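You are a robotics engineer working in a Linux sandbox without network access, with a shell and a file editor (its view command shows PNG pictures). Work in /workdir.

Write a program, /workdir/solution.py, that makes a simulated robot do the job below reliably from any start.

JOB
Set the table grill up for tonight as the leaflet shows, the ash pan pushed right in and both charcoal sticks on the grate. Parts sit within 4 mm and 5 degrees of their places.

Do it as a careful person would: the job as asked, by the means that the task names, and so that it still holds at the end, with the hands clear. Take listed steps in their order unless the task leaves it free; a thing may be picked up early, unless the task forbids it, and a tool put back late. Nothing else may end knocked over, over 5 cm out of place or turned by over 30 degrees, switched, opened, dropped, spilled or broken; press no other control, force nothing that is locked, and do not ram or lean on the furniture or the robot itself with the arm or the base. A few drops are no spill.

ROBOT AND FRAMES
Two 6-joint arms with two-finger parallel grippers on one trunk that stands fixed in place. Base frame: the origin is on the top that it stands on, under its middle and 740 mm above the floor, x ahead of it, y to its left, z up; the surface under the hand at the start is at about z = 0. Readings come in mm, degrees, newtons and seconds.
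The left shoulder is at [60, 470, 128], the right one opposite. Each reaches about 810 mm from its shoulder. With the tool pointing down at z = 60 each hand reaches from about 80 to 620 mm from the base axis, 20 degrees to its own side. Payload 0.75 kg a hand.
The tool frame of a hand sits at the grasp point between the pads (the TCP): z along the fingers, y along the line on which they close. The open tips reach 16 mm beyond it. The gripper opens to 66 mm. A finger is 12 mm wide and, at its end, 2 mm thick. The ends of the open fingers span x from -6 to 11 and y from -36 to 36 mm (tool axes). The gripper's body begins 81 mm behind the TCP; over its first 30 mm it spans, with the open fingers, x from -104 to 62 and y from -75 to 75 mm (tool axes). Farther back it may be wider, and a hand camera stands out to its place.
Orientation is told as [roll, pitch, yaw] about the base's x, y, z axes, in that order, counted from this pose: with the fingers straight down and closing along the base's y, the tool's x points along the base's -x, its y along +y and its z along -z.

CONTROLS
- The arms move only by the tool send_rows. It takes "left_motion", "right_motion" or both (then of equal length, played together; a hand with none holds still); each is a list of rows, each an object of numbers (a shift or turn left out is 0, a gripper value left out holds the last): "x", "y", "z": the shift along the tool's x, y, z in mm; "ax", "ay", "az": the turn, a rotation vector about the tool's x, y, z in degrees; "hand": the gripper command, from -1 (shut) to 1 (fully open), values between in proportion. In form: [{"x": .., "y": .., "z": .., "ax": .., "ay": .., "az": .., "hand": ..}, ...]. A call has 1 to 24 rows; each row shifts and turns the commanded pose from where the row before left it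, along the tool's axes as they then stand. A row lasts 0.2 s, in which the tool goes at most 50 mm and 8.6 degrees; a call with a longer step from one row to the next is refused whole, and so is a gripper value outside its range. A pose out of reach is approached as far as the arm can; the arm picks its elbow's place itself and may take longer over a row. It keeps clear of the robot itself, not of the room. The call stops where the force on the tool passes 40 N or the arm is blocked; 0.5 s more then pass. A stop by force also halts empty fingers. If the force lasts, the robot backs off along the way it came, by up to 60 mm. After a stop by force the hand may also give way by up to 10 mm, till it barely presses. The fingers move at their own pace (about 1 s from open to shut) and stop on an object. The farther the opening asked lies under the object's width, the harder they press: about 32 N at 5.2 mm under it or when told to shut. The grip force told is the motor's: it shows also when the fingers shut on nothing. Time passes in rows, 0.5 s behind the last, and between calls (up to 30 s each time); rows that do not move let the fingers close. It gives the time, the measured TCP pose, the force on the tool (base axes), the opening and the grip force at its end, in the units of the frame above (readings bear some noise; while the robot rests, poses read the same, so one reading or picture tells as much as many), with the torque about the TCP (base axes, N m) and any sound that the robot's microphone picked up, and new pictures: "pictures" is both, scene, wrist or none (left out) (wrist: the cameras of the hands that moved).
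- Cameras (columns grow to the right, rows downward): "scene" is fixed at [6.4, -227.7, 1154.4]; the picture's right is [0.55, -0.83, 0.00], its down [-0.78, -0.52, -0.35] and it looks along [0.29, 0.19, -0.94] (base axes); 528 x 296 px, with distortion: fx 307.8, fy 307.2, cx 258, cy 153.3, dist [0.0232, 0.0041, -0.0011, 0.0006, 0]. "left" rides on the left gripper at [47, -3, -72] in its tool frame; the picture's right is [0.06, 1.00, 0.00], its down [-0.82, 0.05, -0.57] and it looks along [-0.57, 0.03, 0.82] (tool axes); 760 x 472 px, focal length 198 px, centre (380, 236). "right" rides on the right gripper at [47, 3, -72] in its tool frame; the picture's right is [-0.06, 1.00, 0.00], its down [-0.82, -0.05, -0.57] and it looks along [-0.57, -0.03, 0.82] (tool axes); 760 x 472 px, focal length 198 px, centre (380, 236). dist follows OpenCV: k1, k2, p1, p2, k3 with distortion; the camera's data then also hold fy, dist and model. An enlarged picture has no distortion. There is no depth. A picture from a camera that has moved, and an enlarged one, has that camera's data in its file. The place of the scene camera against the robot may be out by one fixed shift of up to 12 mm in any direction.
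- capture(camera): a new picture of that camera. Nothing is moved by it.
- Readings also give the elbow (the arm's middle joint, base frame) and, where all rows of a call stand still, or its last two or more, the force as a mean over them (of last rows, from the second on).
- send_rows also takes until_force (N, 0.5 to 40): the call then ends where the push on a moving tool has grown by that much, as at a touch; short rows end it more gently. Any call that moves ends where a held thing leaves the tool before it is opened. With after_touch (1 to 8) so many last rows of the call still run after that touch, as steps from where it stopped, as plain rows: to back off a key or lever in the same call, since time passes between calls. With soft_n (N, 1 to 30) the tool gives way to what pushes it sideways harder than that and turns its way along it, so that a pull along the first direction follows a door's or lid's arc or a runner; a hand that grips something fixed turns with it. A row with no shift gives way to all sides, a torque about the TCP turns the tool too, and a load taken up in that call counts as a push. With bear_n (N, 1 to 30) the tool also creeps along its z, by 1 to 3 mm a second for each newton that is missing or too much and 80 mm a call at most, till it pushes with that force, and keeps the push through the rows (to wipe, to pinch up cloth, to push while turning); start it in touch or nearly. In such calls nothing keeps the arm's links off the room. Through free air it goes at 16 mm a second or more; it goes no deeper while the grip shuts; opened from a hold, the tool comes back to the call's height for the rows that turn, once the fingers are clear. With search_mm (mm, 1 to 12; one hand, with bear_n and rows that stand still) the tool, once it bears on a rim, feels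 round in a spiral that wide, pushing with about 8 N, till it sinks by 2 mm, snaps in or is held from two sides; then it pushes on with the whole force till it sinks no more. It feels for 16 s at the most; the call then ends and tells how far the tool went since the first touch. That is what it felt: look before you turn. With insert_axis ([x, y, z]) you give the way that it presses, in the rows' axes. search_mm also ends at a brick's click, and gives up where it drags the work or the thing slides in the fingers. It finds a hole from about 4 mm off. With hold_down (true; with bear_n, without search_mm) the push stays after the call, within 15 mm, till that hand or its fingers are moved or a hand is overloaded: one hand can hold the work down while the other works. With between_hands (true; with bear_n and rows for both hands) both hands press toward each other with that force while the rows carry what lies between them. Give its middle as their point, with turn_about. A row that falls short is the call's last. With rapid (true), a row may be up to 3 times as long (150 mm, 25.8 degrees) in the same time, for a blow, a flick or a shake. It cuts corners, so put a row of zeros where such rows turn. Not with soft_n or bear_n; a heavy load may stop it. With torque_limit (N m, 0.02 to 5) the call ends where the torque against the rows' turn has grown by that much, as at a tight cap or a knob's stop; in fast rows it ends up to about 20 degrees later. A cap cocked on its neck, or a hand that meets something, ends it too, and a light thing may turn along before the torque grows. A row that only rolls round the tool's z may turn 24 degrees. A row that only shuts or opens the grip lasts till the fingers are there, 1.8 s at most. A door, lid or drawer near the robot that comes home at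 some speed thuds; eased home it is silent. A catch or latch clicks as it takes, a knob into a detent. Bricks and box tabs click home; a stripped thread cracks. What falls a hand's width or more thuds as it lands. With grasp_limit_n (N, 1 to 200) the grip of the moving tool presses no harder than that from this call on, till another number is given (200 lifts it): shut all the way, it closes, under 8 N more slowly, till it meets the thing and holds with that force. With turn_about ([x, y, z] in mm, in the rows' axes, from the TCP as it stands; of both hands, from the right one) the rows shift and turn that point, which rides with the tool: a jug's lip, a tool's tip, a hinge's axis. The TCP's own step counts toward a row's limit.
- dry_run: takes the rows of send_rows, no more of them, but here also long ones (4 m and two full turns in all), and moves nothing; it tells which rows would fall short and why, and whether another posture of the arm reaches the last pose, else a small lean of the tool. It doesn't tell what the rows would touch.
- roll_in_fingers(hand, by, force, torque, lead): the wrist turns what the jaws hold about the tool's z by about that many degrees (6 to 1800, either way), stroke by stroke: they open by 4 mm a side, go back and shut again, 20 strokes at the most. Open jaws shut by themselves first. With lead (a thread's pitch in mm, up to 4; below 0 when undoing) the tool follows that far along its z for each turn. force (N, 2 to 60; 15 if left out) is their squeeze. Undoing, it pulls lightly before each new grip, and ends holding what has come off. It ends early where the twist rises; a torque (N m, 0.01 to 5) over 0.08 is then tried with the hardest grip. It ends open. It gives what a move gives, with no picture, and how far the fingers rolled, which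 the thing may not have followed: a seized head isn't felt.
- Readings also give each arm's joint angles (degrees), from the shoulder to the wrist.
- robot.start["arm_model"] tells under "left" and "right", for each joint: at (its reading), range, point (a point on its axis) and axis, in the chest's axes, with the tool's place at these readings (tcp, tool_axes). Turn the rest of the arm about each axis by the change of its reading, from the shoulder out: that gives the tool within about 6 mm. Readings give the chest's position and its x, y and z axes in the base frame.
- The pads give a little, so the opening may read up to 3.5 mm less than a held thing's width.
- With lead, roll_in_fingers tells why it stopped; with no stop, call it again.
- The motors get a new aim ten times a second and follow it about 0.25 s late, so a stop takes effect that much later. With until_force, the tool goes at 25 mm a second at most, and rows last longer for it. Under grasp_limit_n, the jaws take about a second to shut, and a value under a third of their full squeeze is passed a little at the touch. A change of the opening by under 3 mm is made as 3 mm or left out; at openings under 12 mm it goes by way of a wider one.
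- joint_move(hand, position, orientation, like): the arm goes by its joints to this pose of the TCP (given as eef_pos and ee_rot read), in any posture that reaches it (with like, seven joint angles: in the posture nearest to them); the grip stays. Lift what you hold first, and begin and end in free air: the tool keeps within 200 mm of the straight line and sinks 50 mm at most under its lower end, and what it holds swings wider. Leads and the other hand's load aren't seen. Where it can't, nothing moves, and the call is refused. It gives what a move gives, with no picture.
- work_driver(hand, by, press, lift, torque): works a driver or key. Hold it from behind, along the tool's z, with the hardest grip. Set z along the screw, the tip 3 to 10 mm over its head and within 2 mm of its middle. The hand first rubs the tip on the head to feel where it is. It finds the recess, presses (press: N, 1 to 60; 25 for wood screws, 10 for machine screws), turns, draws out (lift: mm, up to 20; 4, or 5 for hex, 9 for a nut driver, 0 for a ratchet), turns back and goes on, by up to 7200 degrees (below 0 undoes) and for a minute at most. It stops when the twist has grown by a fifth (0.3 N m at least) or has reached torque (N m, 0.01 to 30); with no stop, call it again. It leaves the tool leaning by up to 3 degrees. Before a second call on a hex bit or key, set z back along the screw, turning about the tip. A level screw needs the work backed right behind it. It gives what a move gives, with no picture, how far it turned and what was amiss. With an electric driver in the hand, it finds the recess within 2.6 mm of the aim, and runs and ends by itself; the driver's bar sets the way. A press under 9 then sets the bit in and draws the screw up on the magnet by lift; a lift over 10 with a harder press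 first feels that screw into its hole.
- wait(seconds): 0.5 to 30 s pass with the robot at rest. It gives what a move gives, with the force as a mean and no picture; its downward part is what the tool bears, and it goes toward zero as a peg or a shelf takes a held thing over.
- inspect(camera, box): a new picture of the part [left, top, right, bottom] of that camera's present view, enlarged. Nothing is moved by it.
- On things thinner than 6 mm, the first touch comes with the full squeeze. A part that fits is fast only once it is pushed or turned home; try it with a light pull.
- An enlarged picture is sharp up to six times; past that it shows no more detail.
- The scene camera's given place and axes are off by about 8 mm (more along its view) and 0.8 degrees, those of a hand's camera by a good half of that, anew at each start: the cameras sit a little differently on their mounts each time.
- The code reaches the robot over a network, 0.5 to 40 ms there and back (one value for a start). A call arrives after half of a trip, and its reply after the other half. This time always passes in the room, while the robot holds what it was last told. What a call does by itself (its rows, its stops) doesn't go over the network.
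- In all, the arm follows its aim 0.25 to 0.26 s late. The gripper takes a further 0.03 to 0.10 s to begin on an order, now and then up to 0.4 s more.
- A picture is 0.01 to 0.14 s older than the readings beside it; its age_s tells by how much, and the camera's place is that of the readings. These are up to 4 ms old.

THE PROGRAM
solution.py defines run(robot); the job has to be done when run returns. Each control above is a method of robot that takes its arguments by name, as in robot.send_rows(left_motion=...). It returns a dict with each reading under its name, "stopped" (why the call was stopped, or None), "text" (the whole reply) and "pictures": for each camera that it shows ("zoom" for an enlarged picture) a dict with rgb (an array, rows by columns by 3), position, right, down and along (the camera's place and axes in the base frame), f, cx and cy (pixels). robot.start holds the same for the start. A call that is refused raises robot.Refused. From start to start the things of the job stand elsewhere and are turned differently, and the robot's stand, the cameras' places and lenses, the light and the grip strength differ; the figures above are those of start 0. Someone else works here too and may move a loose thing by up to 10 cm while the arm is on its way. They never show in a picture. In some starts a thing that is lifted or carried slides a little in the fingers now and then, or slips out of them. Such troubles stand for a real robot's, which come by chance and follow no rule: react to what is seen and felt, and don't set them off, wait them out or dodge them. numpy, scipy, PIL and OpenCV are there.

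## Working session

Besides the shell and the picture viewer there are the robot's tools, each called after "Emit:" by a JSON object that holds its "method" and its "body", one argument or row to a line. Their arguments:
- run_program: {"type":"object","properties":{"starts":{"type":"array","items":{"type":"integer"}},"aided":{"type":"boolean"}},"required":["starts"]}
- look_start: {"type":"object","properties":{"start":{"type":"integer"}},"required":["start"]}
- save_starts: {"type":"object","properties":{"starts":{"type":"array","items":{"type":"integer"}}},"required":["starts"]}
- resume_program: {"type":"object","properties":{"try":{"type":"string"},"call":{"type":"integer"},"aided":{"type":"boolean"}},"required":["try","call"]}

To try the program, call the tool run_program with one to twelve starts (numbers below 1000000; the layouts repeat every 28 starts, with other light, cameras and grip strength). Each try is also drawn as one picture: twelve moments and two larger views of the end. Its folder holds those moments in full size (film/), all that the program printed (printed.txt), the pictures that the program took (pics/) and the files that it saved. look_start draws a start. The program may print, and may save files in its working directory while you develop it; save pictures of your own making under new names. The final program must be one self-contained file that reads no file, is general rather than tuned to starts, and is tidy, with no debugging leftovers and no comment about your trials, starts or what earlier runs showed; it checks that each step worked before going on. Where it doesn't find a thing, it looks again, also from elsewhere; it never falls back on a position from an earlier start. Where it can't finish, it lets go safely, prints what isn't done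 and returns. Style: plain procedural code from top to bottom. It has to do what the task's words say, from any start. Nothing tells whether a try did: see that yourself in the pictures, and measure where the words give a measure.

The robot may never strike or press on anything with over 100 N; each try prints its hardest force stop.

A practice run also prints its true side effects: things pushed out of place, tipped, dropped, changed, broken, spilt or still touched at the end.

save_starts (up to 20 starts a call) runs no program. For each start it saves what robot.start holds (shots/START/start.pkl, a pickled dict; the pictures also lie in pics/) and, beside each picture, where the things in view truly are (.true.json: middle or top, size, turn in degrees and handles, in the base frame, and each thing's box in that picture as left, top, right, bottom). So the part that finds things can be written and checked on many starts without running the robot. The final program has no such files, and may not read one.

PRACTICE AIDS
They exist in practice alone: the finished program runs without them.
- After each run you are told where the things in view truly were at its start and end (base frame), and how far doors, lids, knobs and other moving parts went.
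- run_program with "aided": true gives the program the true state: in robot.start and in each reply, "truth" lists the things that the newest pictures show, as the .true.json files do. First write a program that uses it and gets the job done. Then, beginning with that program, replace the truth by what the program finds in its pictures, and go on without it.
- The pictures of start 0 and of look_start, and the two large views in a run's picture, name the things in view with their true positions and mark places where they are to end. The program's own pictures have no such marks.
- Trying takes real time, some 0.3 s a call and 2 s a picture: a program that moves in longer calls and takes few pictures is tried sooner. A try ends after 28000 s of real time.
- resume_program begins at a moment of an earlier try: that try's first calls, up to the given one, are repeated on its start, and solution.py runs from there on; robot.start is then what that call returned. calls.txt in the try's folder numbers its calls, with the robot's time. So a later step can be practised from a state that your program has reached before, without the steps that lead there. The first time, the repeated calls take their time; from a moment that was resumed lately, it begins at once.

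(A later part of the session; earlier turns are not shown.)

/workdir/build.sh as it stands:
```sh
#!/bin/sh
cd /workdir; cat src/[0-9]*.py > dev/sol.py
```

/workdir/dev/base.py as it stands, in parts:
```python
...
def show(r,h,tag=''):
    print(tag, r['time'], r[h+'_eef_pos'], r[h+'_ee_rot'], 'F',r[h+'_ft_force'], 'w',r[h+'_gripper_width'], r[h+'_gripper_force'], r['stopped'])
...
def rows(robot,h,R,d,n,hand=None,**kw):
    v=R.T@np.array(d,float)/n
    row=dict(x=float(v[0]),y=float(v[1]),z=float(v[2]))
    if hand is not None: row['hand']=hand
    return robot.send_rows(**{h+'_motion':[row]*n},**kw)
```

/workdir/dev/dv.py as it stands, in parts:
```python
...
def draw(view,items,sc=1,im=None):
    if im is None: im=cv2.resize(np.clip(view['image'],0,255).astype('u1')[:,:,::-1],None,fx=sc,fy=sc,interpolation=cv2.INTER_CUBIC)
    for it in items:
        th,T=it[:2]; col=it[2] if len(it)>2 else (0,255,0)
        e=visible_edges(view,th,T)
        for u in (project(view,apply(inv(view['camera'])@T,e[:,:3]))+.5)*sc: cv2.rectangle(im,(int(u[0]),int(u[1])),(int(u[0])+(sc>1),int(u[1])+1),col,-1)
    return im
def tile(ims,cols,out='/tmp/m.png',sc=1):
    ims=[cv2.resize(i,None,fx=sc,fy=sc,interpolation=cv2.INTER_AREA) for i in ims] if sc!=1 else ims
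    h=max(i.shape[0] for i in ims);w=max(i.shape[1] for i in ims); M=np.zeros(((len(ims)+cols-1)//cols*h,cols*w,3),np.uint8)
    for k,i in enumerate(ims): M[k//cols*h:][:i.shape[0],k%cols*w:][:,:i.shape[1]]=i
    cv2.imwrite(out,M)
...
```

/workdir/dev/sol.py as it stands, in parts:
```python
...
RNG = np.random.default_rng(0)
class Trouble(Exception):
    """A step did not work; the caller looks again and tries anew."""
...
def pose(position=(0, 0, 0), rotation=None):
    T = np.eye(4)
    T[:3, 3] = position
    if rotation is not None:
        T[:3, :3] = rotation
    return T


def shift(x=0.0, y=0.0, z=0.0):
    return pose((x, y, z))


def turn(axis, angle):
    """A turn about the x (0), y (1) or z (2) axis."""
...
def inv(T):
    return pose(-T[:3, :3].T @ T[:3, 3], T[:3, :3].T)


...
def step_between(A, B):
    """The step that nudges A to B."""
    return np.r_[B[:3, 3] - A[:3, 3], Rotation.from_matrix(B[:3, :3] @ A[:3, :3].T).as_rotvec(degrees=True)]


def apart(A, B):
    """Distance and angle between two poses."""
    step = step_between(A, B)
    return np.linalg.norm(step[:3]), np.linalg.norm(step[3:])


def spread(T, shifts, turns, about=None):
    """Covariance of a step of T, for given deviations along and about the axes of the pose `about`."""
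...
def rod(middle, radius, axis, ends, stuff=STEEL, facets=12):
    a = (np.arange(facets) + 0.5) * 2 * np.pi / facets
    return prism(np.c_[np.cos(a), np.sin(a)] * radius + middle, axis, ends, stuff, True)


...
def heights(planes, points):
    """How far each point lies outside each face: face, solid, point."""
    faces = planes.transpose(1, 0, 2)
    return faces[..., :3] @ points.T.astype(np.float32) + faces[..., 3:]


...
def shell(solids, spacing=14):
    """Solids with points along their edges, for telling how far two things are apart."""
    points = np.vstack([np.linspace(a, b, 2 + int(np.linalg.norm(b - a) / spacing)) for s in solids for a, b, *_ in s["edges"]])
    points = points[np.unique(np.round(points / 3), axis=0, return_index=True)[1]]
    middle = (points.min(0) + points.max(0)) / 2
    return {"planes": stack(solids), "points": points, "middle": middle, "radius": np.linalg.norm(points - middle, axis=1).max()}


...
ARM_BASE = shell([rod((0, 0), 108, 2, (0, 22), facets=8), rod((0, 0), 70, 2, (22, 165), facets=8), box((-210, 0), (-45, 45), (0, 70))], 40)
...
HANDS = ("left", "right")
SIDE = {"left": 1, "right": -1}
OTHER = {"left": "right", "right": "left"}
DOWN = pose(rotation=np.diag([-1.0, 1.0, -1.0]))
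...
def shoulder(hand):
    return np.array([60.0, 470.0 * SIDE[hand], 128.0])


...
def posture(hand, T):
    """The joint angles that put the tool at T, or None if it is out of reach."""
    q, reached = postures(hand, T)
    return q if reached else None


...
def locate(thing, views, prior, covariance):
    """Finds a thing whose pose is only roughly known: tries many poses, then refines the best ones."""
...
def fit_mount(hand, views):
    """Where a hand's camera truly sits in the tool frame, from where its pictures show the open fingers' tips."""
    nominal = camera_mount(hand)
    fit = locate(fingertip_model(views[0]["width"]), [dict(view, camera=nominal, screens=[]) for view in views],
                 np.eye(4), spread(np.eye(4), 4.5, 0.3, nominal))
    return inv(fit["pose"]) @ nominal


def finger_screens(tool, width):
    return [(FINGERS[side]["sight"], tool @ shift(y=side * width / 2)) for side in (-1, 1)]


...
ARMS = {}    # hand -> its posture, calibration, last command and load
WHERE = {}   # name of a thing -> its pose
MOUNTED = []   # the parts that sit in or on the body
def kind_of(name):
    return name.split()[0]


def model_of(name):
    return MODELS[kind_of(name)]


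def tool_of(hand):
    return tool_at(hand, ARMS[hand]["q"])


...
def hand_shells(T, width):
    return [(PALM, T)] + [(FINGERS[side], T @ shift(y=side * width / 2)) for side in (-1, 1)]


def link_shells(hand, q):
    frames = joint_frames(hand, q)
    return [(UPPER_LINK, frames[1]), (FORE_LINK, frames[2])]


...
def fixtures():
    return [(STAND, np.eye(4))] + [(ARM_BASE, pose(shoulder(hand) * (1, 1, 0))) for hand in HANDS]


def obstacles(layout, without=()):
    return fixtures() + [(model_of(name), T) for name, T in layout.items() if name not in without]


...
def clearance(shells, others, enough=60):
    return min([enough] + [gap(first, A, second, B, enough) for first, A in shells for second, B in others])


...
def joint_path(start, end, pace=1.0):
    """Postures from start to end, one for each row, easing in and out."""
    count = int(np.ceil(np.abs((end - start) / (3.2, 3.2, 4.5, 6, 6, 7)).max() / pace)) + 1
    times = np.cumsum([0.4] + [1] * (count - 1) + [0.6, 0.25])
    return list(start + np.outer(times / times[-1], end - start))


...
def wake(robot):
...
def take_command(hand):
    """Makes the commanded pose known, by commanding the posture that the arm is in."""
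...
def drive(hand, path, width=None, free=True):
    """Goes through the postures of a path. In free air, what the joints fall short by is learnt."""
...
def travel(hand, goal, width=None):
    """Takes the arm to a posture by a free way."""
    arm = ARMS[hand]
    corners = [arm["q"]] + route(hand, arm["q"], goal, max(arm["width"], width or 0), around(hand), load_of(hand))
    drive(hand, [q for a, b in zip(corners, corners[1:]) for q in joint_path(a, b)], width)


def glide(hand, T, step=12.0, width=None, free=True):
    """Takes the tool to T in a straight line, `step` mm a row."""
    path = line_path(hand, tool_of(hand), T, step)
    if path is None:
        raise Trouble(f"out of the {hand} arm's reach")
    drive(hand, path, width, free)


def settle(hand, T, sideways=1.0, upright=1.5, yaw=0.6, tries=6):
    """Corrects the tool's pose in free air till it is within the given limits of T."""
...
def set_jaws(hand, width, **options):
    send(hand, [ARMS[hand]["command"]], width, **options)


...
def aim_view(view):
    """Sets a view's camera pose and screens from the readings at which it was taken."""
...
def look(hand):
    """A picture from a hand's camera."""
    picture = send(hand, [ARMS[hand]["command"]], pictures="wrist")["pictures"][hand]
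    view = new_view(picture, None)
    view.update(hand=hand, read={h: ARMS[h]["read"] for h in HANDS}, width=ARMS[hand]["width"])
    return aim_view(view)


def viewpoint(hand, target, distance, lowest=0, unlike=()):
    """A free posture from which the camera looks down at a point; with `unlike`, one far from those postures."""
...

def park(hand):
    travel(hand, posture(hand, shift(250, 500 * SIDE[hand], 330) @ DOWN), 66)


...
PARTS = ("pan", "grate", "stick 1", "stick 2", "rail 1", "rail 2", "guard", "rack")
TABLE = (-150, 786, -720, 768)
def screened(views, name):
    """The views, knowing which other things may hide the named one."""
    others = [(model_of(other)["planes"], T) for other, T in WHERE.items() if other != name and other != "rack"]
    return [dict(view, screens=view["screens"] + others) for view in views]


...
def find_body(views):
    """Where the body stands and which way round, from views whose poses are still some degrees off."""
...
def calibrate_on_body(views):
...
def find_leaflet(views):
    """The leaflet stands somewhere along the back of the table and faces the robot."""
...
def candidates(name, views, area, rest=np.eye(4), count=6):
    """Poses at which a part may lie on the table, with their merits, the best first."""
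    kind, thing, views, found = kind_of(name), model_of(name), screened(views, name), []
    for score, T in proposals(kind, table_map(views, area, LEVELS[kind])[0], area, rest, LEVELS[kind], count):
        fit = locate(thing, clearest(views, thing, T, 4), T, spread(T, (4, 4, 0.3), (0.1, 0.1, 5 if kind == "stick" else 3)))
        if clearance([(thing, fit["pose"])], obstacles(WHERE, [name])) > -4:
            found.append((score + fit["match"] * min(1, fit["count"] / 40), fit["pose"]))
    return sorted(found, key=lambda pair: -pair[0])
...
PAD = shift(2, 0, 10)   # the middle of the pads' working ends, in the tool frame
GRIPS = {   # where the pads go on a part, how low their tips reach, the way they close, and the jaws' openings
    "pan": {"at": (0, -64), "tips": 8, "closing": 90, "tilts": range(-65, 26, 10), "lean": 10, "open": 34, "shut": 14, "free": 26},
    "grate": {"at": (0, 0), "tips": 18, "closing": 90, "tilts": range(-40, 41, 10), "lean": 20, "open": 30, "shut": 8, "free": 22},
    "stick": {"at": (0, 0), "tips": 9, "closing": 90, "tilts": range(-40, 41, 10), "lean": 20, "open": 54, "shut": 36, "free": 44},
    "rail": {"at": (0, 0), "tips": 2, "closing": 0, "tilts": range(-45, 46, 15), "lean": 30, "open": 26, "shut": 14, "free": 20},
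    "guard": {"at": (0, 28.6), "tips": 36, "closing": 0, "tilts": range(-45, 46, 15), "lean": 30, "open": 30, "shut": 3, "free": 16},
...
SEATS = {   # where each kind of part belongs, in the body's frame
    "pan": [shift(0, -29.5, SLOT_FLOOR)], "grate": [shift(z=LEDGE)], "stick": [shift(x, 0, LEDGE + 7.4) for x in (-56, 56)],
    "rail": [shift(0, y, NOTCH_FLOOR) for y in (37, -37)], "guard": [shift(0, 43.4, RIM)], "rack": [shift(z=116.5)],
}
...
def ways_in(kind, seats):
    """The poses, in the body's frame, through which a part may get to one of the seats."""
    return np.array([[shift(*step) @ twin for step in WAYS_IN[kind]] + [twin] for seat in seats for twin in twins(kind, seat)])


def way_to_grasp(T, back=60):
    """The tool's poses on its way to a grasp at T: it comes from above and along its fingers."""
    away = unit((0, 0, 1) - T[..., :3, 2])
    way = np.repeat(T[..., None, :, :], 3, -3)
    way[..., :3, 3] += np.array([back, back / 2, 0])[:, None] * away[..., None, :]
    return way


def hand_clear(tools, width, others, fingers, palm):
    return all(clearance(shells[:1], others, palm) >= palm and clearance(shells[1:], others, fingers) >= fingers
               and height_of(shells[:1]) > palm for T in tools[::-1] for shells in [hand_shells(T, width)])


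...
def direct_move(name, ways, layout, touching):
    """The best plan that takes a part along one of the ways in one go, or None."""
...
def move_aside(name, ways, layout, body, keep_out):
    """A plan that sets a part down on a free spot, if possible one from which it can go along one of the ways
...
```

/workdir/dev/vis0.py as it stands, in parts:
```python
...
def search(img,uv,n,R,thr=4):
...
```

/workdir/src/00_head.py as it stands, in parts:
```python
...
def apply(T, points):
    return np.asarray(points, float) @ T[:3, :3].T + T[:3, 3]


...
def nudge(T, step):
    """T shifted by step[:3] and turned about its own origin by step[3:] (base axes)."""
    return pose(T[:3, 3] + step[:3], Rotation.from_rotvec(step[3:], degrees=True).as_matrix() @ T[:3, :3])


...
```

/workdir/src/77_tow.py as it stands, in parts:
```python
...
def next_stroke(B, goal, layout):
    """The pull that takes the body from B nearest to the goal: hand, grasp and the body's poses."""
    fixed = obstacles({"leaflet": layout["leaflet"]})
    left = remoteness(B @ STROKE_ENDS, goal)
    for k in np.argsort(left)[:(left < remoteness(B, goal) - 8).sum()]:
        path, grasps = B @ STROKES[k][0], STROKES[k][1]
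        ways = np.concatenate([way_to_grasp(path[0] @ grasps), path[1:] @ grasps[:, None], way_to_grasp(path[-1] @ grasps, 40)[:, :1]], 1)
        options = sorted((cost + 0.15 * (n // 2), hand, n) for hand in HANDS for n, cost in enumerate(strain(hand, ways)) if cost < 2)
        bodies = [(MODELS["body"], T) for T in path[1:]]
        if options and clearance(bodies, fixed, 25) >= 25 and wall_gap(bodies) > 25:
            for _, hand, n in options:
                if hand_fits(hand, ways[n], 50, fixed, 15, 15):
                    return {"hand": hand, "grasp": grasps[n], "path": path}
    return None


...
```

```bash
cd /workdir && sed -i 's/if hand_fits(hand, ways\[n\], 50, fixed, 15, 15):/if hand_clear(ways[n], 50, fixed, 15, 15) and arm_clear(hand, ways[n], fixed):/' src/77_tow.py && ./build.sh && cd dev && (python3 pl2.py $(seq 0 13) > /tmp/a.txt 2>&1 &  python3 pl2.py $(seq 14 27) > /tmp/b.txt 2>&1; wait); cat /tmp/a.txt /tmp/b.txt
```

```text
0 (182,87,-92) tow1 (210,-20,-59) 11s <sti:r> <rai:r> pan:Rr gra:l sti:r sti:r rai:r rai:r gua:r rac:l 12s
1 (241,20,122) pan:Rl gra:l sti:r sti:r rai:l rai:r gua:r rac:l 0s
2 (556,-102,29) tow3 (330,-20,29) 2s <rai:r> pan:r gra:l sti:r sti:r rai:r rai:r gua:r rac:l 3s
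3 (499,115,177) tow2 (360,10,180) 4s <rai:l> <gua:r> pan:Rl gra:l sti:r sti:r rai:l rai:r gua:r rac:l 6s
4 (578,-90,152) tow3 (360,-50,-149) 2s pan:Rl gra:l sti:r sti:r rai:r rai:r gua:r rac:l 2s
5 (297,-35,-28) (sti:r) pan:r gra:l sti:r sti:r rai:r rai:r gua:Rl rac:l 1s
6 (213,34,155) pan:Rl gra:l sti:r sti:r rai:r rai:r gua:r rac:l 1s
7 (391,-74,-11) pan:r gra:Lr sti:r sti:r rai:r rai:r gua:Rr rac:Lr 1s
8 (409,6,117) tow2 (300,-20,135) 2s <rai:r> pan:RRRl gra:l sti:r sti:r rai:r rai:r gua:r rac:l 4s
9 (514,-64,25) tow2 (360,-50,0) 3s pan:r gra:l sti:r sti:r rai:r rai:r gua:r rac:l 3s
10 (344,89,-86) pan:Rl gra:l sti:l sti:r rai:r rai:r gua:r rac:l 1s
11 (389,-17,179) pan:Rl gra:l sti:r sti:r rai:r rai:r gua:r rac:l 1s
12 (243,-79,127) pan:Rl gra:Lr sti:r sti:r rai:r rai:r gua:r rac:l 2s
13 (408,32,-1) (sti:r) pan:r gra:l sti:r sti:Rl rai:r rai:Rl gua:R15l rac:l 2s
14 (385,172,-91) (rac:FAIL) pan:l gra:l sti:l sti:Rl rai:l rai:L20l gua:l rac:l 2s
15 (267,97,-5) (sti:r) pan:r gra:l sti:l sti:r rai:r rai:R15l gua:Rl rac:l 1s
16 (470,16,173) tow1 (390,10,-165) 2s <sti:r> pan:Rl gra:l sti:r sti:Rl rai:R25r rai:r gua:r rac:l 4s
17 (603,203,-154) tow2 (480,220,-165) 2s <rai:l> (gra:l) pan:l gra:Rl sti:l sti:Rl rai:l rai:l gua:R15l rac:l 5s
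18 (429,213,146) pan:l gra:l sti:l sti:Rl rai:l rai:Rl gua:R25l rac:l 2s
19 (389,-56,-21) (sti:r) pan:r gra:Lr sti:r sti:r rai:r rai:r gua:Rl rac:Lr 1s
20 (320,-54,-6) pan:r gra:l sti:r sti:r rai:r rai:r gua:Rr rac:l 1s
21 (490,-132,-168) tow1 (420,-140,-165) 3s pan:RRl gra:LR20r sti:r sti:r rai:r rai:r gua:r rac:Lr 5s
22 (475,102,83) tow3 (330,-20,29) 2s <rai:r> <rai:r> <gua:r> pan:r gra:l sti:r sti:r rai:r rai:r gua:r rac:l 4s
23 (220,-21,23) (sti:r) pan:Rr gra:l sti:r sti:r rai:R15r rai:r gua:R5r rac:l 2s
24 (222,-29,98) tow2 (210,-20,119) 1s pan:Rl gra:l sti:r sti:r rai:r rai:r gua:r rac:l 2s
25 (438,214,-170) pan:Rl gra:l sti:l sti:Rl rai:l rai:l gua:R5l rac:l 2s
26 (374,-89,-28) (sti:r) pan:r gra:Lr sti:r sti:r rai:r rai:R20r gua:Rl rac:Lr 3s
27 (395,-59,-4) pan:r gra:Lr sti:r sti:r rai:r rai:r gua:r rac:l 2s
```

```bash
cd /workdir && cat >> src/70_survey.py <<'E'


def scan(hand, target, distance, lowest, unlike=()):
    travel(hand, viewpoint(hand, target, distance, lowest, unlike), 66)
    return look(hand)


def survey():
    """Looks the table over with both hands, calibrates them on the grill's body and finds everything."""
    views = []
    for hand in HANDS:
        take_command(hand)
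    for hand in HANDS:
        park(hand)
    for hand in HANDS:
        arm = ARMS[hand]
        views += [scan(hand, (x, y * SIDE[hand], 0), 460, 310) for x, y in ((380, 480), (600, 250), (100, 230), (380, 20))]
        arm["mount"] = arm["fitted mount"] = fit_mount(hand, views[-4:])
        park(hand)
    WHERE["body"] = find_body([aim_view(view) for view in views])
    for hand in HANDS:
        used = []
        for _ in range(3):
            views.append(scan(hand, WHERE["body"][:3, 3] + (0, 0, 70), 350, 300, used))
            used.append(ARMS[hand]["q"])
        park(hand)
    calibrate_on_body(views)
    WHERE["leaflet"] = find_leaflet(views)
    for name in ("pan", "grate", "rack", "rail 1", "rail 2", "stick 1", "stick 2", "guard"):
        WHERE[name] = candidates(name, views, TABLE)[0][1]
E
cat > src/80_handle.py <<'E'
# ---------------------------------------------------------------- handling the parts

def set_place(name, T):
    """Notes where a thing is; what is mounted goes with the body."""
    if name == "body":
        for other in MOUNTED:
            WHERE[other] = T @ inv(WHERE["body"]) @ WHERE[other]
    WHERE[name] = T


def observe(view, name, doubt):
    """Corrects a resting thing's pose from a view; False if it is not about there."""
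    T, thing = WHERE[name], model_of(name)
    fit = locate(thing, screened([view], name), T, spread(T, (doubt, doubt, 2), (0.5, 0.5, doubt * 50 / thing["radius"])))
    log("observe", name, fit, T, view)  #dev
    if fit["match"] < 0.5 or fit["count"] < 15:
        return False
    set_place(name, fit["pose"])
    return True


def observe_load(view):
    """Corrects, from a hand's own view, how its load sits in the fingers."""
    arm, tool = ARMS[view["hand"]], tool_of(view["hand"])
    name = arm["holds"]
    T, thing, views = WHERE[name], model_of(name), screened([view], name)
    fits = [locate(thing, views, T, spread(T, shifts, turns, tool @ PAD)) for shifts, turns in (((1.5, 0.7, 1.5), (2, 3, 1.5)), ((7, 1, 7), (6, 12, 3)))]
    fit = fits[int(fits[1]["match"] > fits[0]["match"] + 0.08)]
    log("load", name, fit, T, view)  #dev
    if fit["match"] < 0.4:
        raise Trouble(f"the {name} is not in the {view['hand']} hand as it should be")
    arm["grasp"], WHERE[name] = inv(fit["pose"]) @ tool, fit["pose"]


def take_turn(hand):
    if np.abs(ARMS[OTHER[hand]]["q"] - parking(OTHER[hand])).max() > 8:
        park(OTHER[hand])


def go_to(hand, T, width=None):
    q = posture(hand, T)
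    if q is None:
        raise Trouble(f"out of the {hand} arm's reach")
    travel(hand, q, width)


def pick(name, plan):
    hand, taking, grip = plan["hand"], plan["taking"], GRIPS[kind_of(name)]
    arm, hover = ARMS[hand], way_to_grasp(WHERE[name] @ taking)[0]
    take_turn(hand)
    go_to(hand, hover, 66 if hand_clear([hover], 66, obstacles(WHERE), 10, 0) else grip["open"])
    for stage, doubt in ((1, 6), (2, 2)):
        if not observe(look(hand), name, doubt):
            raise Trouble(f"the {name} is not where it was")
        aim = way_to_grasp(WHERE[name] @ taking)[1]
        if stage == 1:
            glide(hand, aim, 8, grip["open"])
    settle(hand, aim, 1.2, 3, 1.0, 3)
    glide(hand, WHERE[name] @ taking, 5, free=False)
    log("at grasp", name, step_between(WHERE[name] @ taking, tool_of(hand)))  #dev
    if not observe(look(hand), name, 2):
        raise Trouble(f"the {name} is not where it was")
    miss = step_between(taking, inv(WHERE[name]) @ tool_of(hand))[:3]
    set_jaws(hand, 0)
    log("shut", name, miss, arm["width"])  #dev
    if abs(arm["width"] - grip["shut"]) > 5:
        raise Trouble(f"the {name} was not gripped")
    closing = plan["held"][:3, 1]
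    arm["holds"], arm["grasp"] = name, pose(miss - closing * (closing @ miss)) @ plan["held"]
    for height, step in ((10, 4), (45, 10)):
        glide(hand, shift(z=height) @ tool_of(hand), step, free=False)
    observe_load(look(hand))


def put(name, plan, on_body):
    """Takes the held part along the plan's way, which lies in the body's frame if `on_body`, and lets it go."""
    hand, grip = plan["hand"], GRIPS[kind_of(name)]
    arm, way = ARMS[hand], inv(WHERE["body"]) @ plan["way"] if on_body else plan["way"]

    def aim(k):
        return (WHERE["body"] if on_body else np.eye(4)) @ way[k] @ arm["grasp"]

    def look_again(doubt):
        view = look(hand)
        observe_load(view)
        if on_body and not observe(view, "body", doubt):
            raise Trouble("the grill's body is not where it was")
        log("miss", name, step_between(inv(WHERE["body"]) @ WHERE[name], way[-1]) if on_body else 0)  #dev

    go_to(hand, aim(0))
    look_again(5)
    glide(hand, aim(1), 6)
    if on_body:
        look_again(1.5)
        settle(hand, aim(1), 0.6, 1.5, 0.25, 8)
        log("settled", name, step_between(aim(1), tool_of(hand)))  #dev
    for k in range(2, len(way) - 1):
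        glide(hand, aim(k), 6, free=False)
    glide(hand, shift(z=-2) @ aim(-1), 3, free=False)
    log("down", name, step_between(aim(-1), tool_of(hand)), arm["force"])  #dev
    if on_body:
        look_again(1.5)
    set_jaws(hand, grip["free"])
    arm["holds"] = None
    for T, step in zip(way_to_grasp(tool_of(hand), 40)[1::-1], (5, 10)):
        glide(hand, T, step, free=False)
    view = look(hand)
    if on_body:
        observe(view, "body", 1.5)
    observe(view, name, 2)
    log("left", name, step_between(inv(WHERE["body"]) @ WHERE[name], way[-1]) if on_body else 0)  #dev
E
python3 - <<'E'
s=open('/workdir/src/60_look.py').read()
s=s.replace('''def park(hand):
    travel(hand, posture(hand, shift(250, 500 * SIDE[hand], 330) @ DOWN), 66)
''','''def parking(hand):
    return posture(hand, shift(250, 500 * SIDE[hand], 330) @ DOWN)


def park(hand):
    travel(hand, parking(hand))
''')
open('/workdir/src/60_look.py','w').write(s)
E
cat > src/90_run.py <<'E'
# ---------------------------------------------------------------- the job

def free_seats(kind):
    return [seat for seat in SEATS[kind] if all(apart(WHERE["body"] @ seat, WHERE[name])[0] > 20 for name in MOUNTED if kind_of(name) == kind)]


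def mount(name):
    kind = kind_of(name)
    for _ in range(4):
        ways = WHERE["body"] @ ways_in(kind, free_seats(kind))
        plan = direct_move(name, ways, WHERE, ["body"] + MOUNTED)
        on_body = plan is not None
        plan = plan or move_aside(name, ways, WHERE, WHERE["body"], [])
        log("plan", name, plan["hand"], on_body, plan["taking"][:3, 2])  #dev
        pick(name, plan)
        put(name, plan, on_body)
        if on_body:
            MOUNTED.append(name)
            return


def run(robot):
    wake(robot)
    survey()
    for name in PARTS:
        mount(name)
    for hand in HANDS:
        park(hand)
E
cat > dev/harness.py <<'E'

import pickle, time as _time
np.set_printoptions(precision=1, suppress=True, linewidth=200)
_LOG = {"n": 0, "calls": 0, "t": 0, "file": None}
def _packed(view):
    if "id" not in view["kept"]:
        _LOG["n"] += 1; view["kept"]["id"] = _LOG["n"]
    return view["kept"]["id"]
def log(*a):
    if _LOG["file"] is None: _LOG["file"] = open("log.txt", "w")
    if len(a) > 2 and isinstance(a[2], dict) and "match" in a[2]:
        tag, name, fit, T, view = a
        rec = dict(tag=tag, name=name, fit=fit, prior=T, id=_packed(view), where=dict(WHERE), hand=view["hand"], camera=view["camera"], width=view["width"],
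                   tool=tool_of(view["hand"]), read=view["read"], rgb=view["kept"].pop("png", None), f=view["f"], centre=view["centre"], truth=view["kept"].get("truth"))
        with open("fits.pkl", "ab") as f: pickle.dump(rec, f)
        a = (tag, name, "#%d" % rec["id"], "%.2f/%d" % (fit["match"], fit["count"]), step_between(np.eye(4), inv(T) @ fit["pose"]))
    print("%d t%.0f" % (_LOG["calls"], _LOG["t"]), *a, file=_LOG["file"], flush=True)
_note, _new_view, _run = note, new_view, run
def note(reply):
    _LOG["calls"] += 1; _LOG["t"] = reply.get("time", 0); _LOG["truth"] = reply.get("truth")
    if reply.get("stopped"): log("STOP", reply["stopped"], reply["text"][:300].replace("\n", " | "))
    return _note(reply)
def new_view(picture, camera, screens=()):
    view = _new_view(picture, camera, screens)
    view["kept"]["png"] = cv2.imencode(".jpg", picture["rgb"], [cv2.IMWRITE_JPEG_QUALITY, 97])[1]; view["kept"]["truth"] = _LOG.get("truth")
    return view
def run(robot):
    t0 = _time.process_time()
    try: _run(robot)
    finally: log("cpu", _time.process_time() - t0)
E
cat > mk.sh <<'E'
#!/bin/sh
# mk.sh -> solution.py with logging; mk.sh final -> the tidy file
cd /workdir; cat src/[0-9]*.py > dev/sol.py
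if [ "$1" = final ]; then grep -v '#dev$' dev/sol.py > solution.py; else cat dev/sol.py dev/harness.py > solution.py; fi
echo 'def log(*a): pass' >> dev/sol.py
python3 -m py_compile solution.py
E
chmod +x mk.sh; cp mk.sh build.sh; ./mk.sh
```

```text
(no output)
```

Emit:
{"method": "run_program", "body": {
  "starts": [48],
  "aided": true
}}

```text
start 48: the program crashed; ended at 174 s after 55 calls; force stops 0; side effects: none; picture: runs/017_start48/film.png
truly, at the start (base frame, mm): table grill body middle [320.0, -54.0, 73.0], turned -6.0 degrees; ash pan middle [222.0, -344.0, 17.0], turned -87.0 degrees; fire grate middle [438.0, 233.0, 20.0], turned -97.0 degrees; charcoal stick middle [97.0, -119.0, 16.0], turned -78.0 degrees; steel rail middle [447.0, -319.0, 7.0], turned 92.0 degrees; charcoal stick middle [263.0, -513.0, 16.0], turned 145.0 degrees; steel rail middle [383.0, -369.0, 7.0], turned -78.0 degrees; wind guard middle [580.0, -235.0, 30.0], turned -100.0 degrees; grill rack middle [225.0, 243.0, 12.0], turned 53.0 degrees; leaflet middle [629.0, 330.0, 133.0], turned -90.0 degrees
truly, at the end (base frame, mm): table grill body middle [320.0, -54.0, 73.0], turned -6.0 degrees; ash pan middle [222.0, -344.0, 17.0], turned -87.0 degrees; fire grate middle [438.0, 233.0, 20.0], turned -97.0 degrees; charcoal stick middle [97.0, -119.0, 16.0], turned -78.0 degrees; steel rail middle [447.0, -319.0, 7.0], turned 92.0 degrees; charcoal stick middle [263.0, -513.0, 16.0], turned 145.0 degrees; steel rail middle [383.0, -369.0, 7.0], turned -78.0 degrees; wind guard middle [580.0, -235.0, 30.0], turned -100.0 degrees; grill rack middle [225.0, 243.0, 12.0], turned 53.0 degrees
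Traceback (most recent call last):
  File "solution.py", line 1489, in run
    try: _run(robot)
         ~~~~^^^^^^^
  File "solution.py", line 1458, in run
    mount(name)
    ~~~~~^^^^^^
  File "solution.py", line 1447, in mount
    pick(name, plan)
    ~~~~^^^^^^^^^^^^
  File "solution.py", line 1388, in pick
    raise Trouble(f"the {name} was not gripped")
<run_path>.Trouble: the pan was not gripped
```

```bash
cd /workdir && cat runs/017_start48/log.txt; tail -n 8 runs/017_start48/calls.txt | cut -c1-250; ls runs/017_start48; cat >> dev/dv.py <<'E'
def fits_of(run):
    import glob
    out=[]; f=open(glob.glob(f'/workdir/runs/{run}*/fits.pkl')[0],'rb'); pics={}
    while True:
        try: r=pickle.load(f)
        except EOFError: return out
        if r['rgb'] is not None: pics[r['id']]=r['rgb']
        r['rgb']=pics[r['id']]; out.append(r)
def view_of(r,screens=True):
    v=new_view(dict(rgb=cv2.imdecode(r['rgb'],1),f=r['f'],cx=r['centre'][0]+.5,cy=r['centre'][1]+.5),r['camera'],finger_screens(r['tool'],r['width']))
    v.update(hand=r['hand'],width=r['width']); WHERE.clear(); WHERE.update(r['where'])
    return screened([v],r['name'])[0] if screens else v
E
cat > dev/show.py <<'E'
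# show.py RUN id id ... : overlays (green fit, red prior)
from dv import *
F=fits_of(sys.argv[1]); ims=[]; crop=[a for a in sys.argv[2:] if ',' in a]
for i in [int(a) for a in sys.argv[2:] if ',' not in a]:
    im=None; sc=2 if crop else 1
    for r in F:
        if r['id']==i:
            v=view_of(r); im=draw(v,[(model_of(r['name']),r['fit']['pose'],(0,255,0) if r['name']!='body' else (255,0,255))],sc,im)
    if crop: l,t,rr,b=map(int,crop[0].split(',')); im=im[2*t:2*b,2*l:2*rr].copy()
    cv2.putText(im,str(i),(5,20),0,.7,(0,255,255),2); ims.append(im)
tile(ims,min(len(ims),3 if len(ims)!=4 else 2),sc=.85 if len(ims)>2 and len(ims)!=4 and not crop else 1)
E
cd dev; python3 show.py 017 1 2 3
```

```text
45 t127 plan pan right True [ 0.2  0.3 -1. ]
48 t165 observe pan #1 0.90/244 [-3.3  5.1 -0.1  0.5 -0.2 -0.6]
50 t167 observe pan #2 0.90/174 [ 0.2 -0.1  0.6  0.1  0.1  0.1]
54 t172 at grasp pan [-5.4 -7.3 33.5 -0.5  0.2 -1.1]
55 t173 observe pan #3 0.88/167 [-0.3 -0.2  0.1 -0.   0.1  0.1]
56 t174 shut pan [ 7.1 -5.4 33.3] 0.0
56 t174 cpu 63.31204669099999
48 166.6 s send_rows
49 167.4 s send_rows
50 168.6 s send_rows
51 169.5 s send_rows
52 170.4 s send_rows
53 172.2 s send_rows
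54 172.9 s send_rows
55 174.3 s send_rows
calls.txt
film
film.png
fits.pkl
log.txt
pics
printed.txt
solution.py
```

View /tmp/m.png

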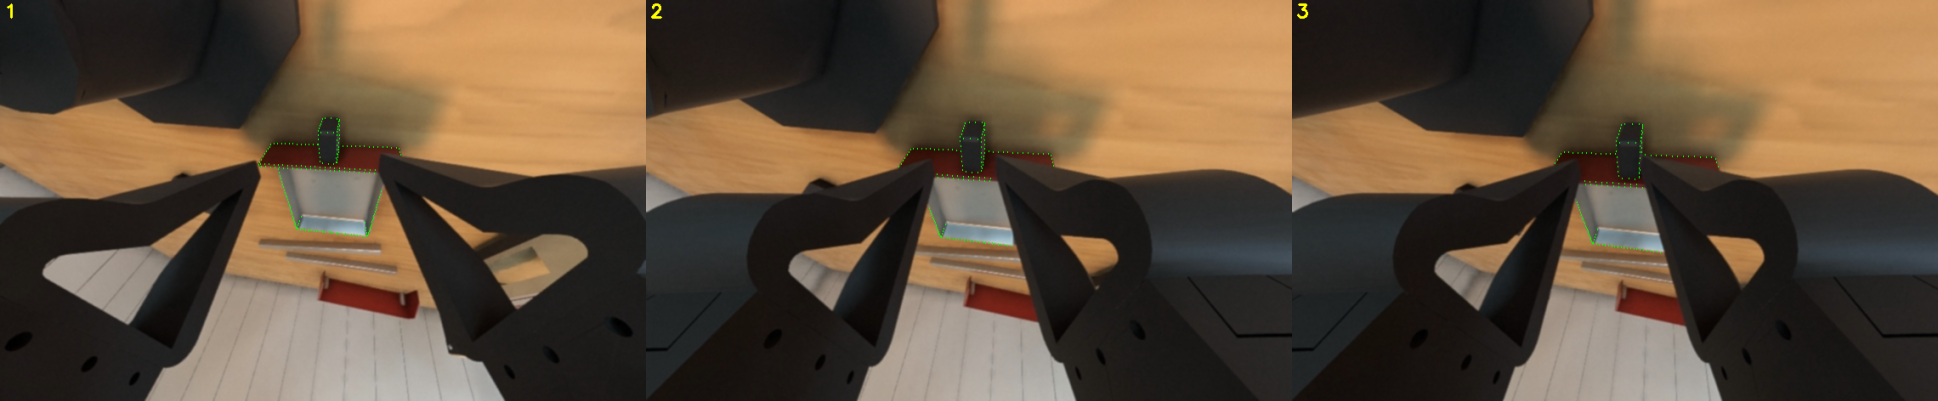

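```bash
cd /workdir && cat > dev/exp6.py <<'E'
def run(robot):
    np.set_printoptions(precision=1,suppress=True,linewidth=170)
    wake(robot); h='right'
    print(ARMS[h]['read'])
    r=robot.dry_run(right_motion=[dict(z=10)]*4); print(r['text'][:600])
    take_command(h); print(ARMS[h]['read'])
    r=robot.send_rows(right_motion=[dict(z=5)]*4); note(r); print(r['text'][:250],ARMS[h]['read'])
    T=tool_of(h); sh=hand_shells(T,34); print([clearance([s],fixtures(),200) for s in sh],[clearance([s],link_shells(h,ARMS[h]['q'])[:1],200) for s in sh])
E
cat dev/sol.py dev/exp6.py > solution.py
```

```text
(no output)
```

Emit:
{"method": "resume_program", "body": {
  "try": "017_start48",
  "call": 53,
  "aided": true
}}

```text
start 48: the program ran to its end; ended at 174 s after 3 calls; force stops 0; side effects: none; picture: runs/018_start48/film.png
truly, at the start (base frame, mm): table grill body middle [320.0, -54.0, 73.0], turned -6.0 degrees; ash pan middle [222.0, -344.0, 17.0], turned -87.0 degrees; fire grate middle [438.0, 233.0, 20.0], turned -97.0 degrees; charcoal stick middle [97.0, -119.0, 16.0], turned -78.0 degrees; steel rail middle [447.0, -319.0, 7.0], turned 92.0 degrees; charcoal stick middle [263.0, -513.0, 16.0], turned 145.0 degrees; steel rail middle [383.0, -369.0, 7.0], turned -78.0 degrees; wind guard middle [580.0, -235.0, 30.0], turned -100.0 degrees; grill rack middle [225.0, 243.0, 12.0], turned 53.0 degrees; leaflet middle [629.0, 330.0, 133.0], turned -90.0 degrees
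truly, at the end (base frame, mm): table grill body middle [320.0, -54.0, 73.0], turned -6.0 degrees; ash pan middle [222.0, -344.0, 17.0], turned -87.0 degrees; fire grate middle [438.0, 233.0, 20.0], turned -97.0 degrees; charcoal stick middle [97.0, -119.0, 16.0], turned -78.0 degrees; steel rail middle [447.0, -319.0, 7.0], turned 92.0 degrees; charcoal stick middle [263.0, -513.0, 16.0], turned 145.0 degrees; steel rail middle [383.0, -369.0, 7.0], turned -78.0 degrees; wind guard middle [580.0, -235.0, 30.0], turned -100.0 degrees; grill rack middle [225.0, 243.0, 12.0], turned 53.0 degrees
[ 74.3 -27.2 153.  -21.6  62.3  81.7]
right hand would fall short: row 1, 2, 3, 4 (row 1: the arm would meet the robot's body; short by 10.0 mm and 0.0 degrees; no clear posture reaches the last pose from here; it does with the tool turned by [-11.0, 9.0, -5.0] degrees about the base axes)
[ 74.3 -27.2 153.  -21.6  62.3  81.7]
time: 174.1
left_eef_pos: [248.1, 498.8, 329.9]
left_ee_rot: [-0.1, -0.1, -0.2]
left_ft_force: [-0.2, 0.3, -0.2]
left_ft_torque: [-0.02, -0.01, -0.02]
left_gripper_width: 65.9
left_gripper_force: 0.0
left_joint angles: [-8.8, -28.2, 0.0, 96.9, 0.1, 1 [ 73.6 -26.2 153.4 -21.9  60.2  81.8]
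[np.float32(13.761856), np.float32(33.495346), np.float32(45.70442)] [np.float32(75.29374), np.float32(105.50192), np.float32(166.13635)]
```

```bash
cd /workdir && cat > dev/exp6.py <<'E'
import re,pickle
def run(robot):
    np.set_printoptions(precision=1,suppress=True,linewidth=170)
    wake(robot); h='right'; take_command(h); out=[]
    drive(h,joint_path(ARMS[h]['q'],posture(h,shift(230,-300,250)@DOWN)),34)
    C=ARMS[h]['command']; n=0
    while n<260:
        c=shoulder(h)[:2] if n%3 else np.zeros(2)
        a=RNG.uniform(-10,100) if n%3 else RNG.uniform(-110,0)
        R=turn(2,RNG.uniform(-180,180))@turn(1,RNG.uniform(0,35))@turn(2,RNG.uniform(-180,180))@DOWN
        z=RNG.uniform(25,130)
        P=[shift(*(c+r*np.array([np.cos(np.radians(a)),np.sin(np.radians(a))])),z)@R for r in np.arange(250 if n%3 else 200,40,-9)[:22]]
        Q=[posture(h,T) for T in P]
        if Q[0] is None or clearance(hand_shells(P[0],34),fixtures())<45: continue
        k=[q is None for q in Q]+[True]; P=P[:k.index(True)]
        if len(P)<5: continue
        n+=1; rows=[]; cur=C
        for T in P:
            rows.append(dict(zip(("x","y","z","ax","ay","az"),step_between(np.eye(4),inv(cur)@T).tolist()))); cur=T
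        try: t=robot.dry_run(right_motion=rows)['text']
        except robot.Refused as e: t=str(e)
        out.append((P,t))
    pickle.dump(out,open('dry.pkl','wb'))
E
cat dev/sol.py dev/exp6.py > solution.py
```

```text
(no output)
```

Emit:
{"method": "resume_program", "body": {
  "try": "017_start48",
  "call": 46,
  "aided": true
}}

```text
start 48: the program ran to its end; ended at 179 s after 262 calls; force stops 0; side effects: none; picture: runs/019_start48/film.png
truly, at the start (base frame, mm): table grill body middle [320.0, -54.0, 73.0], turned -6.0 degrees; ash pan middle [222.0, -344.0, 17.0], turned -87.0 degrees; fire grate middle [438.0, 233.0, 20.0], turned -97.0 degrees; charcoal stick middle [97.0, -119.0, 16.0], turned -78.0 degrees; steel rail middle [447.0, -319.0, 7.0], turned 92.0 degrees; charcoal stick middle [263.0, -513.0, 16.0], turned 145.0 degrees; steel rail middle [383.0, -369.0, 7.0], turned -78.0 degrees; wind guard middle [580.0, -235.0, 30.0], turned -100.0 degrees; grill rack middle [225.0, 243.0, 12.0], turned 53.0 degrees; leaflet middle [629.0, 330.0, 133.0], turned -90.0 degrees
truly, at the end (base frame, mm): table grill body middle [320.0, -54.0, 73.0], turned -6.0 degrees; ash pan middle [222.0, -344.0, 17.0], turned -87.0 degrees; fire grate middle [438.0, 233.0, 20.0], turned -97.0 degrees; charcoal stick middle [97.0, -119.0, 16.0], turned -78.0 degrees; steel rail middle [447.0, -319.0, 7.0], turned 92.0 degrees; charcoal stick middle [263.0, -513.0, 16.0], turned 145.0 degrees; steel rail middle [383.0, -369.0, 7.0], turned -78.0 degrees; wind guard middle [580.0, -235.0, 30.0], turned -100.0 degrees; grill rack middle [225.0, 243.0, 12.0], turned 53.0 degrees
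```

```bash
cd /workdir/dev && cat > dr1.py <<'E'
from dv import *
import re,collections
out=pickle.load(open('../runs/019_start48/dry.pkl','rb')); h='right'; C=collections.Counter(); rows=[]
for P,t in out:
    m=re.search(r'\(row (\d+): ([^;]*);',t)
    key=(m.group(2),int(m.group(1))==1) if m else t[:50]; C[key]+=1
    def gaps(T):
        q=posture(h,T); sh=hand_shells(T,34); L=link_shells(h,q); f=fixtures()
        return [clearance(sh[:1],f[2:],150),clearance(sh[1:],f[2:],150),clearance(sh[:1],f[:1],150),clearance(sh[1:],f[:1],150),clearance(sh,L[:1],150),clearance(L[1:],f,150),q[2],q[4]]
    if m and int(m.group(1))>1:
        k=int(m.group(1))-1; rows.append((m.group(2)[-12:],gaps(P[k]),np.linalg.norm(P[0][:2,3]-shoulder(h)[:2])>251,P[k]))
    elif not m: rows.append(('ok',gaps(P[-1]),np.linalg.norm(P[0][:2,3]-shoulder(h)[:2])>251,P[-1]))
print(C)
for stand in (0,1):
    for key in set(r[0] for r in rows):
        G=np.array([r[1] for r in rows if r[0]==key and r[2]==stand])
        if len(G): print(stand,key,len(G),np.percentile(G[:,:6].min(1),[0,10,25,50,75,90,97,100]))
for r in sorted(rows,key=lambda r:-min(r[1][:6])):
    if r[0]!='ok' and min(r[1][:6])>17: print(r[0],np.array(r[1]).round(),r[2],apply(inv(r[3]),(shoulder(h)*(1,1,0) if not r[2] else np.zeros(3))+(0,0,100)).round(),r[3][2,3].round())
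E
python3 dr1.py | head -50
```

```text
Counter({("the arm would meet the robot's body", False): 203, ('joint 6 at its end (1 is at the shoulder)', True): 37, 'every row is in reach': 20})
0 ok 3 [-10.34  -7.41  -3.01   4.31  18.62  27.2   31.2   32.92]
0 robot's body 150 [-36.22 -21.28 -15.01   0.88  11.39  18.24  26.2   33.02]
1 ok 17 [-28.81 -27.73 -24.64 -18.8   -7.47   0.06  28.59  50.65]
1 robot's body 53 [-30.89 -28.99 -27.1  -22.23 -18.69 -13.52  -9.04  -3.78]
robot's body [ 33.  46. 150. 150. 112.  55. 158.  31.] False [   8.  173. -128.] 33.0
robot's body [ 30.  32. 150. 150.  87.  98. 141.  80.] False [-11. 134.  33.] 64.0
robot's body [ 28.  30. 150. 150.  80. 108. 143.  80.] False [  75. -104.   34.] 92.0
robot's body [ 39.  27. 150. 150.  84.  94. 142.  80.] False [124. -10.  33.] 65.0
robot's body [ 35.  27. 150. 150.  77.  92. 142.  78.] False [-83. 107.  28.] 63.0
robot's body [ 25.  38. 150. 150.  85.  30. 164.  26.] False [ 143.   52. -142.] 30.0
robot's body [ 25.  44. 150. 150.  74.  35. 163.  35.] False [  94.  126. -140.] 53.0
robot's body [ 32.  23. 150. 150.  91.  68. 155.  52.] False [129.  81. -62.] 34.0
robot's body [ 22.  26. 150. 150.  73.  97. 144.  77.] False [ 71. 106.  22.] 64.0
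robot's body [ 21.  31. 150. 150.  93.  58. 155.  49.] False [  78. -145.  -81.] 28.0
robot's body [ 21.  37. 150. 150.  79.  44. 161.  26.] False [  85.  143. -138.] 31.0
robot's body [ 20.  24. 150. 150.  79.  66. 155.  53.] False [ 107. -108.  -60.] 38.0
robot's body [ 20.  35. 132. 130.  77.  97. 143.  79.] False [ -61. -119.   25.] 70.0
robot's body [ 23.  19. 150. 150.  74. 105. 144.  86.] False [77. 58. 45.] 102.0
robot's body [ 23.  19. 150. 150.  68. 101. 146.  79.] False [ 43. 114.  24.] 97.0
robot's body [ 18.  25. 150. 150.  82.  62. 153.  50.] False [  97. -133.  -65.] 25.0
robot's body [ 18.  17. 150. 150.  42. 101. 149.  77.] False [-106.  -43.   11.] 94.0
robot's body [ 19.  17. 150. 150.  75.  80. 152.  67.] False [106. -76. -22.] 54.0
```

```bash
cd /workdir/dev && cat > dr2.py <<'E'
from dv import *
import re,collections
from scipy.optimize import differential_evolution
out=pickle.load(open('../runs/019_start48/dry.pkl','rb')); h='right'; D=[]
def pts(T,q):
    return np.vstack([apply(A,s['points']) for s,A in hand_shells(T,34)])-shoulder(h)*(1,1,0)
for P,t in out:
    m=re.search(r'\(row (\d+): ([^;]*);',t)
    if m and int(m.group(1))>1 and np.linalg.norm(P[0][:2,3]-shoulder(h)[:2])<251:
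        k=int(m.group(1))-1; D.append((P[k-1],P[k]))
T=np.array([nudge(a,step_between(a,b)/2) for a,b in D]); T[:,:2,3]-=shoulder(h)[:2]
# closest approach of points on the tool's axis to the base's axis
for z in (16,0,-30,-60,-100,-150,-200):
    p=T[:,:3,3]+z*T[:,:3,2]; r=np.hypot(p[:,0],p[:,1]); print(z,np.percentile(r,[0,10,25,50,75,90,100]))
import matplotlib; matplotlib.use('Agg'); import matplotlib.pyplot as plt
f,a=plt.subplots(1,2,figsize=(14,7))
for t in T:
    p=np.array([t[:3,3]+z*t[:3,2] for z in (16,-200)]); r=np.hypot(p[:,0],p[:,1]); a[0].plot(r,p[:,2],lw=.5); a[1].plot(*t[:2,3],'.')
a[0].set_aspect(1);a[1].set_aspect(1);a[0].grid();a[1].grid(); plt.savefig('/tmp/m.png',dpi=80)
E
python3 dr2.py
```

```text
16 [ 60.47  79.82  94.83 128.62 140.36 164.75 217.36]
0 [ 65.5  83.5 101.5 128.5 137.5 164.5 209.5]
-30 [ 58.39  84.52 101.9  133.   144.83 159.09 200.05]
-60 [ 51.35  86.21 108.45 131.67 149.33 161.56 190.66]
-100 [ 42.14  91.7  115.12 132.16 155.46 169.21 186.89]
-150 [ 31.17  93.23 114.23 137.09 159.21 179.27 212.44]
-200 [ 14.35  94.08 115.61 142.88 164.83 196.72 238.32]Traceback (most recent call last):
  File "/workdir/dev/dr2.py", line 15, in <module>
    import matplotlib; matplotlib.use('Agg'); import matplotlib.pyplot as plt
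    ^^^^^^^^^^^^^^^^^
ModuleNotFoundError: No module named 'matplotlib'
```

```bash
cd /workdir/dev && cat > dr2.py <<'E'
from dv import *
import re,collections
from scipy.optimize import differential_evolution
out=pickle.load(open('../runs/019_start48/dry.pkl','rb')); h='right'; D=[]
for P,t in out:
    m=re.search(r'\(row (\d+): ([^;]*);',t)
    if m and int(m.group(1))>1 and np.linalg.norm(P[0][:2,3]-shoulder(h)[:2])<251:
        k=int(m.group(1))-1; D.append((P[k-1],P[k]))
T=np.array([nudge(a,step_between(a,b)/2) for a,b in D]); S=shoulder(h)*(1,1,0)
rows=[]
for t in T:
    q=posture(h,t); sh=hand_shells(t,34); g=[clearance([s],fixtures()[2:],150) for s in sh]
    p=np.vstack([apply(A,s['points']) for s,A in sh]); d=heights(ARM_BASE['planes'],p-S).max(0).min(0); k=d.argmin()
    rows.append((min(g),apply(inv(t),p[k]).round(),(p[k]-S).round(),np.hypot(*(t[:2,3]-S[:2])).round(),t[2,3].round(),np.hypot(*(t[:2,3]-200*t[:2,2]-S[:2])).round(),q[2].round()))
for r in sorted(rows,key=lambda r:-r[0])[::4]: print('%.0f'%r[0],*r[1:])
E
python3 dr2.py
```

```text
35 [  26.   75. -104.] [102. -32. 105.] 210.0 33.0 148.0 158.0
28 [ 26. -75. -81.] [ 91.  24. 193.] 138.0 92.0 201.0 142.0
25 [  26.  -75. -104.] [ 77.  51. 122.] 173.0 28.0 168.0 154.0
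22 [-30. -75. -81.] [ 18.  97. 172.] 138.0 70.0 225.0 142.0
20 [ -3. -17.  16.] [ 48. 110.  42.] 128.0 54.0 168.0 151.0
20 [11. 25. -2.] [102.  71.  42.] 147.0 33.0 207.0 147.0
19 [-30.  75. -81.] [ 88.  10. 176.] 129.0 102.0 194.0 144.0
18 [ 26. -75. -92.] [ 88. -36. 112.] 182.0 34.0 169.0 154.0
17 [  2. -19.  16.] [78. 86. 39.] 129.0 55.0 213.0 145.0
15 [ -30.  -75. -104.] [ 39.  82. 134.] 164.0 32.0 162.0 154.0
14 [ -3. -19.  16.] [16. 78. 96.] 102.0 102.0 209.0 142.0
12 [-25. -40. -46.] [ 43.  77. 151.] 119.0 98.0 140.0 149.0
11 [   7.   75. -104.] [ 71.  36. 153.] 164.0 56.0 143.0 155.0
10 [ -30.  -75. -104.] [ 75.  18. 127.] 174.0 41.0 153.0 157.0
9 [-30. -75. -81.] [ 39.  66. 134.] 138.0 45.0 185.0 151.0
9 [ 26. -75. -81.] [ 27.  52. 174.] 128.0 95.0 119.0 152.0
7 [ 62. -12. -68.] [ 24.  74. 168.] 120.0 85.0 178.0 147.0
6 [-30. -75. -81.] [ 55.  24. 172.] 138.0 90.0 141.0 150.0
6 [-108.  -23.  -94.] [ 25. -12. 171.] 129.0 85.0 115.0 154.0
2 [ 26.  75. -81.] [ -2.  67. 150.] 137.0 66.0 148.0 152.0
2 [ 62.  12. -68.] [ 59.  35. 162.] 128.0 93.0 137.0 150.0
1 [ 28.  24. -44.] [ 65.  27. 151.] 84.0 115.0 143.0 149.0
-1 [ 26.  75. -81.] [ 55.  34. 165.] 138.0 79.0 145.0 155.0
-3 [-30. -75. -81.] [ 24.  62. 103.] 156.0 44.0 144.0 158.0
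-4 [ 26.  75. -81.] [-30.  56. 141.] 137.0 77.0 144.0 154.0
-7 [ 62.  12. -68.] [-21.  48. 158.] 111.0 105.0 107.0 153.0
-9 [ 26. -75. -92.] [ 48.  31. 148.] 147.0 74.0 102.0 158.0
-11 [-11.  75. -81.] [ 38.  39. 153.] 138.0 89.0 110.0 155.0
-12 [ 16.  34. -28.] [ -2.  52. 146.] 84.0 114.0 143.0 149.0
-14 [-19. -34. -28.] [ 27.  46. 147.] 84.0 111.0 127.0 149.0
-15 [-30.  75. -81.] [ 49.  22. 148.] 138.0 88.0 113.0 155.0
-16 [ 16. -34. -28.] [ 48. -10. 145.] 84.0 119.0 125.0 150.0
-17 [  3.  38. -37.] [ 47.  -6. 148.] 84.0 109.0 97.0 152.0
-18 [-25. -40. -49.] [ 29.  36. 144.] 111.0 124.0 14.0 158.0
-20 [-12. -28. -11.] [ 45.   2. 142.] 74.0 129.0 102.0 150.0
-22 [ 26. -75. -81.] [ 17.  36. 143.] 138.0 87.0 106.0 158.0
-23 [  26.   75. -104.] [-25.  34. 139.] 156.0 87.0 59.0 163.0
-29 [-108.   -8.  -94.] [ 32.  17. 132.] 128.0 41.0 143.0 157.0
```

```bash
cd /workdir/dev && cat >> dr2.py <<'E'
print()
for r1,h1,r2,h2 in ((125,60,100,110),(128,70,105,120),(130,50,112,110),(125,100,70,165)):
    Bs=shell([rod((0,0),r1,2,(0,h1),facets=12),rod((0,0),r2,2,(h1,h2),facets=12),rod((0,0),70,2,(h2,170),facets=12)],40)
    g=np.array([min(clearance(sh[:1],[(Bs,pose(S))],150)-8,clearance(sh[1:],[(Bs,pose(S))],150)-2.5) for t in T for sh in [hand_shells(t,34)]])
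    print(r1,h1,r2,h2,np.percentile(g,[0,10,25,50,75,90,97,100]))
E
python3 dr2.py | tail -n 4
```

```text
125 60 100 110 [-35.7  -26.46 -21.76 -11.62  -4.44   0.76   3.71  12.56]
128 70 105 120 [-33.   -27.15 -24.63 -16.69  -9.17  -5.03  -0.67   7.77]
130 50 112 110 [-35.7  -26.78 -22.55 -15.2   -8.26  -3.79   0.74   4.28]
125 100 70 165 [-38.8  -24.09 -20.81 -16.58 -11.53  -9.17  -7.45  -3.46]
```

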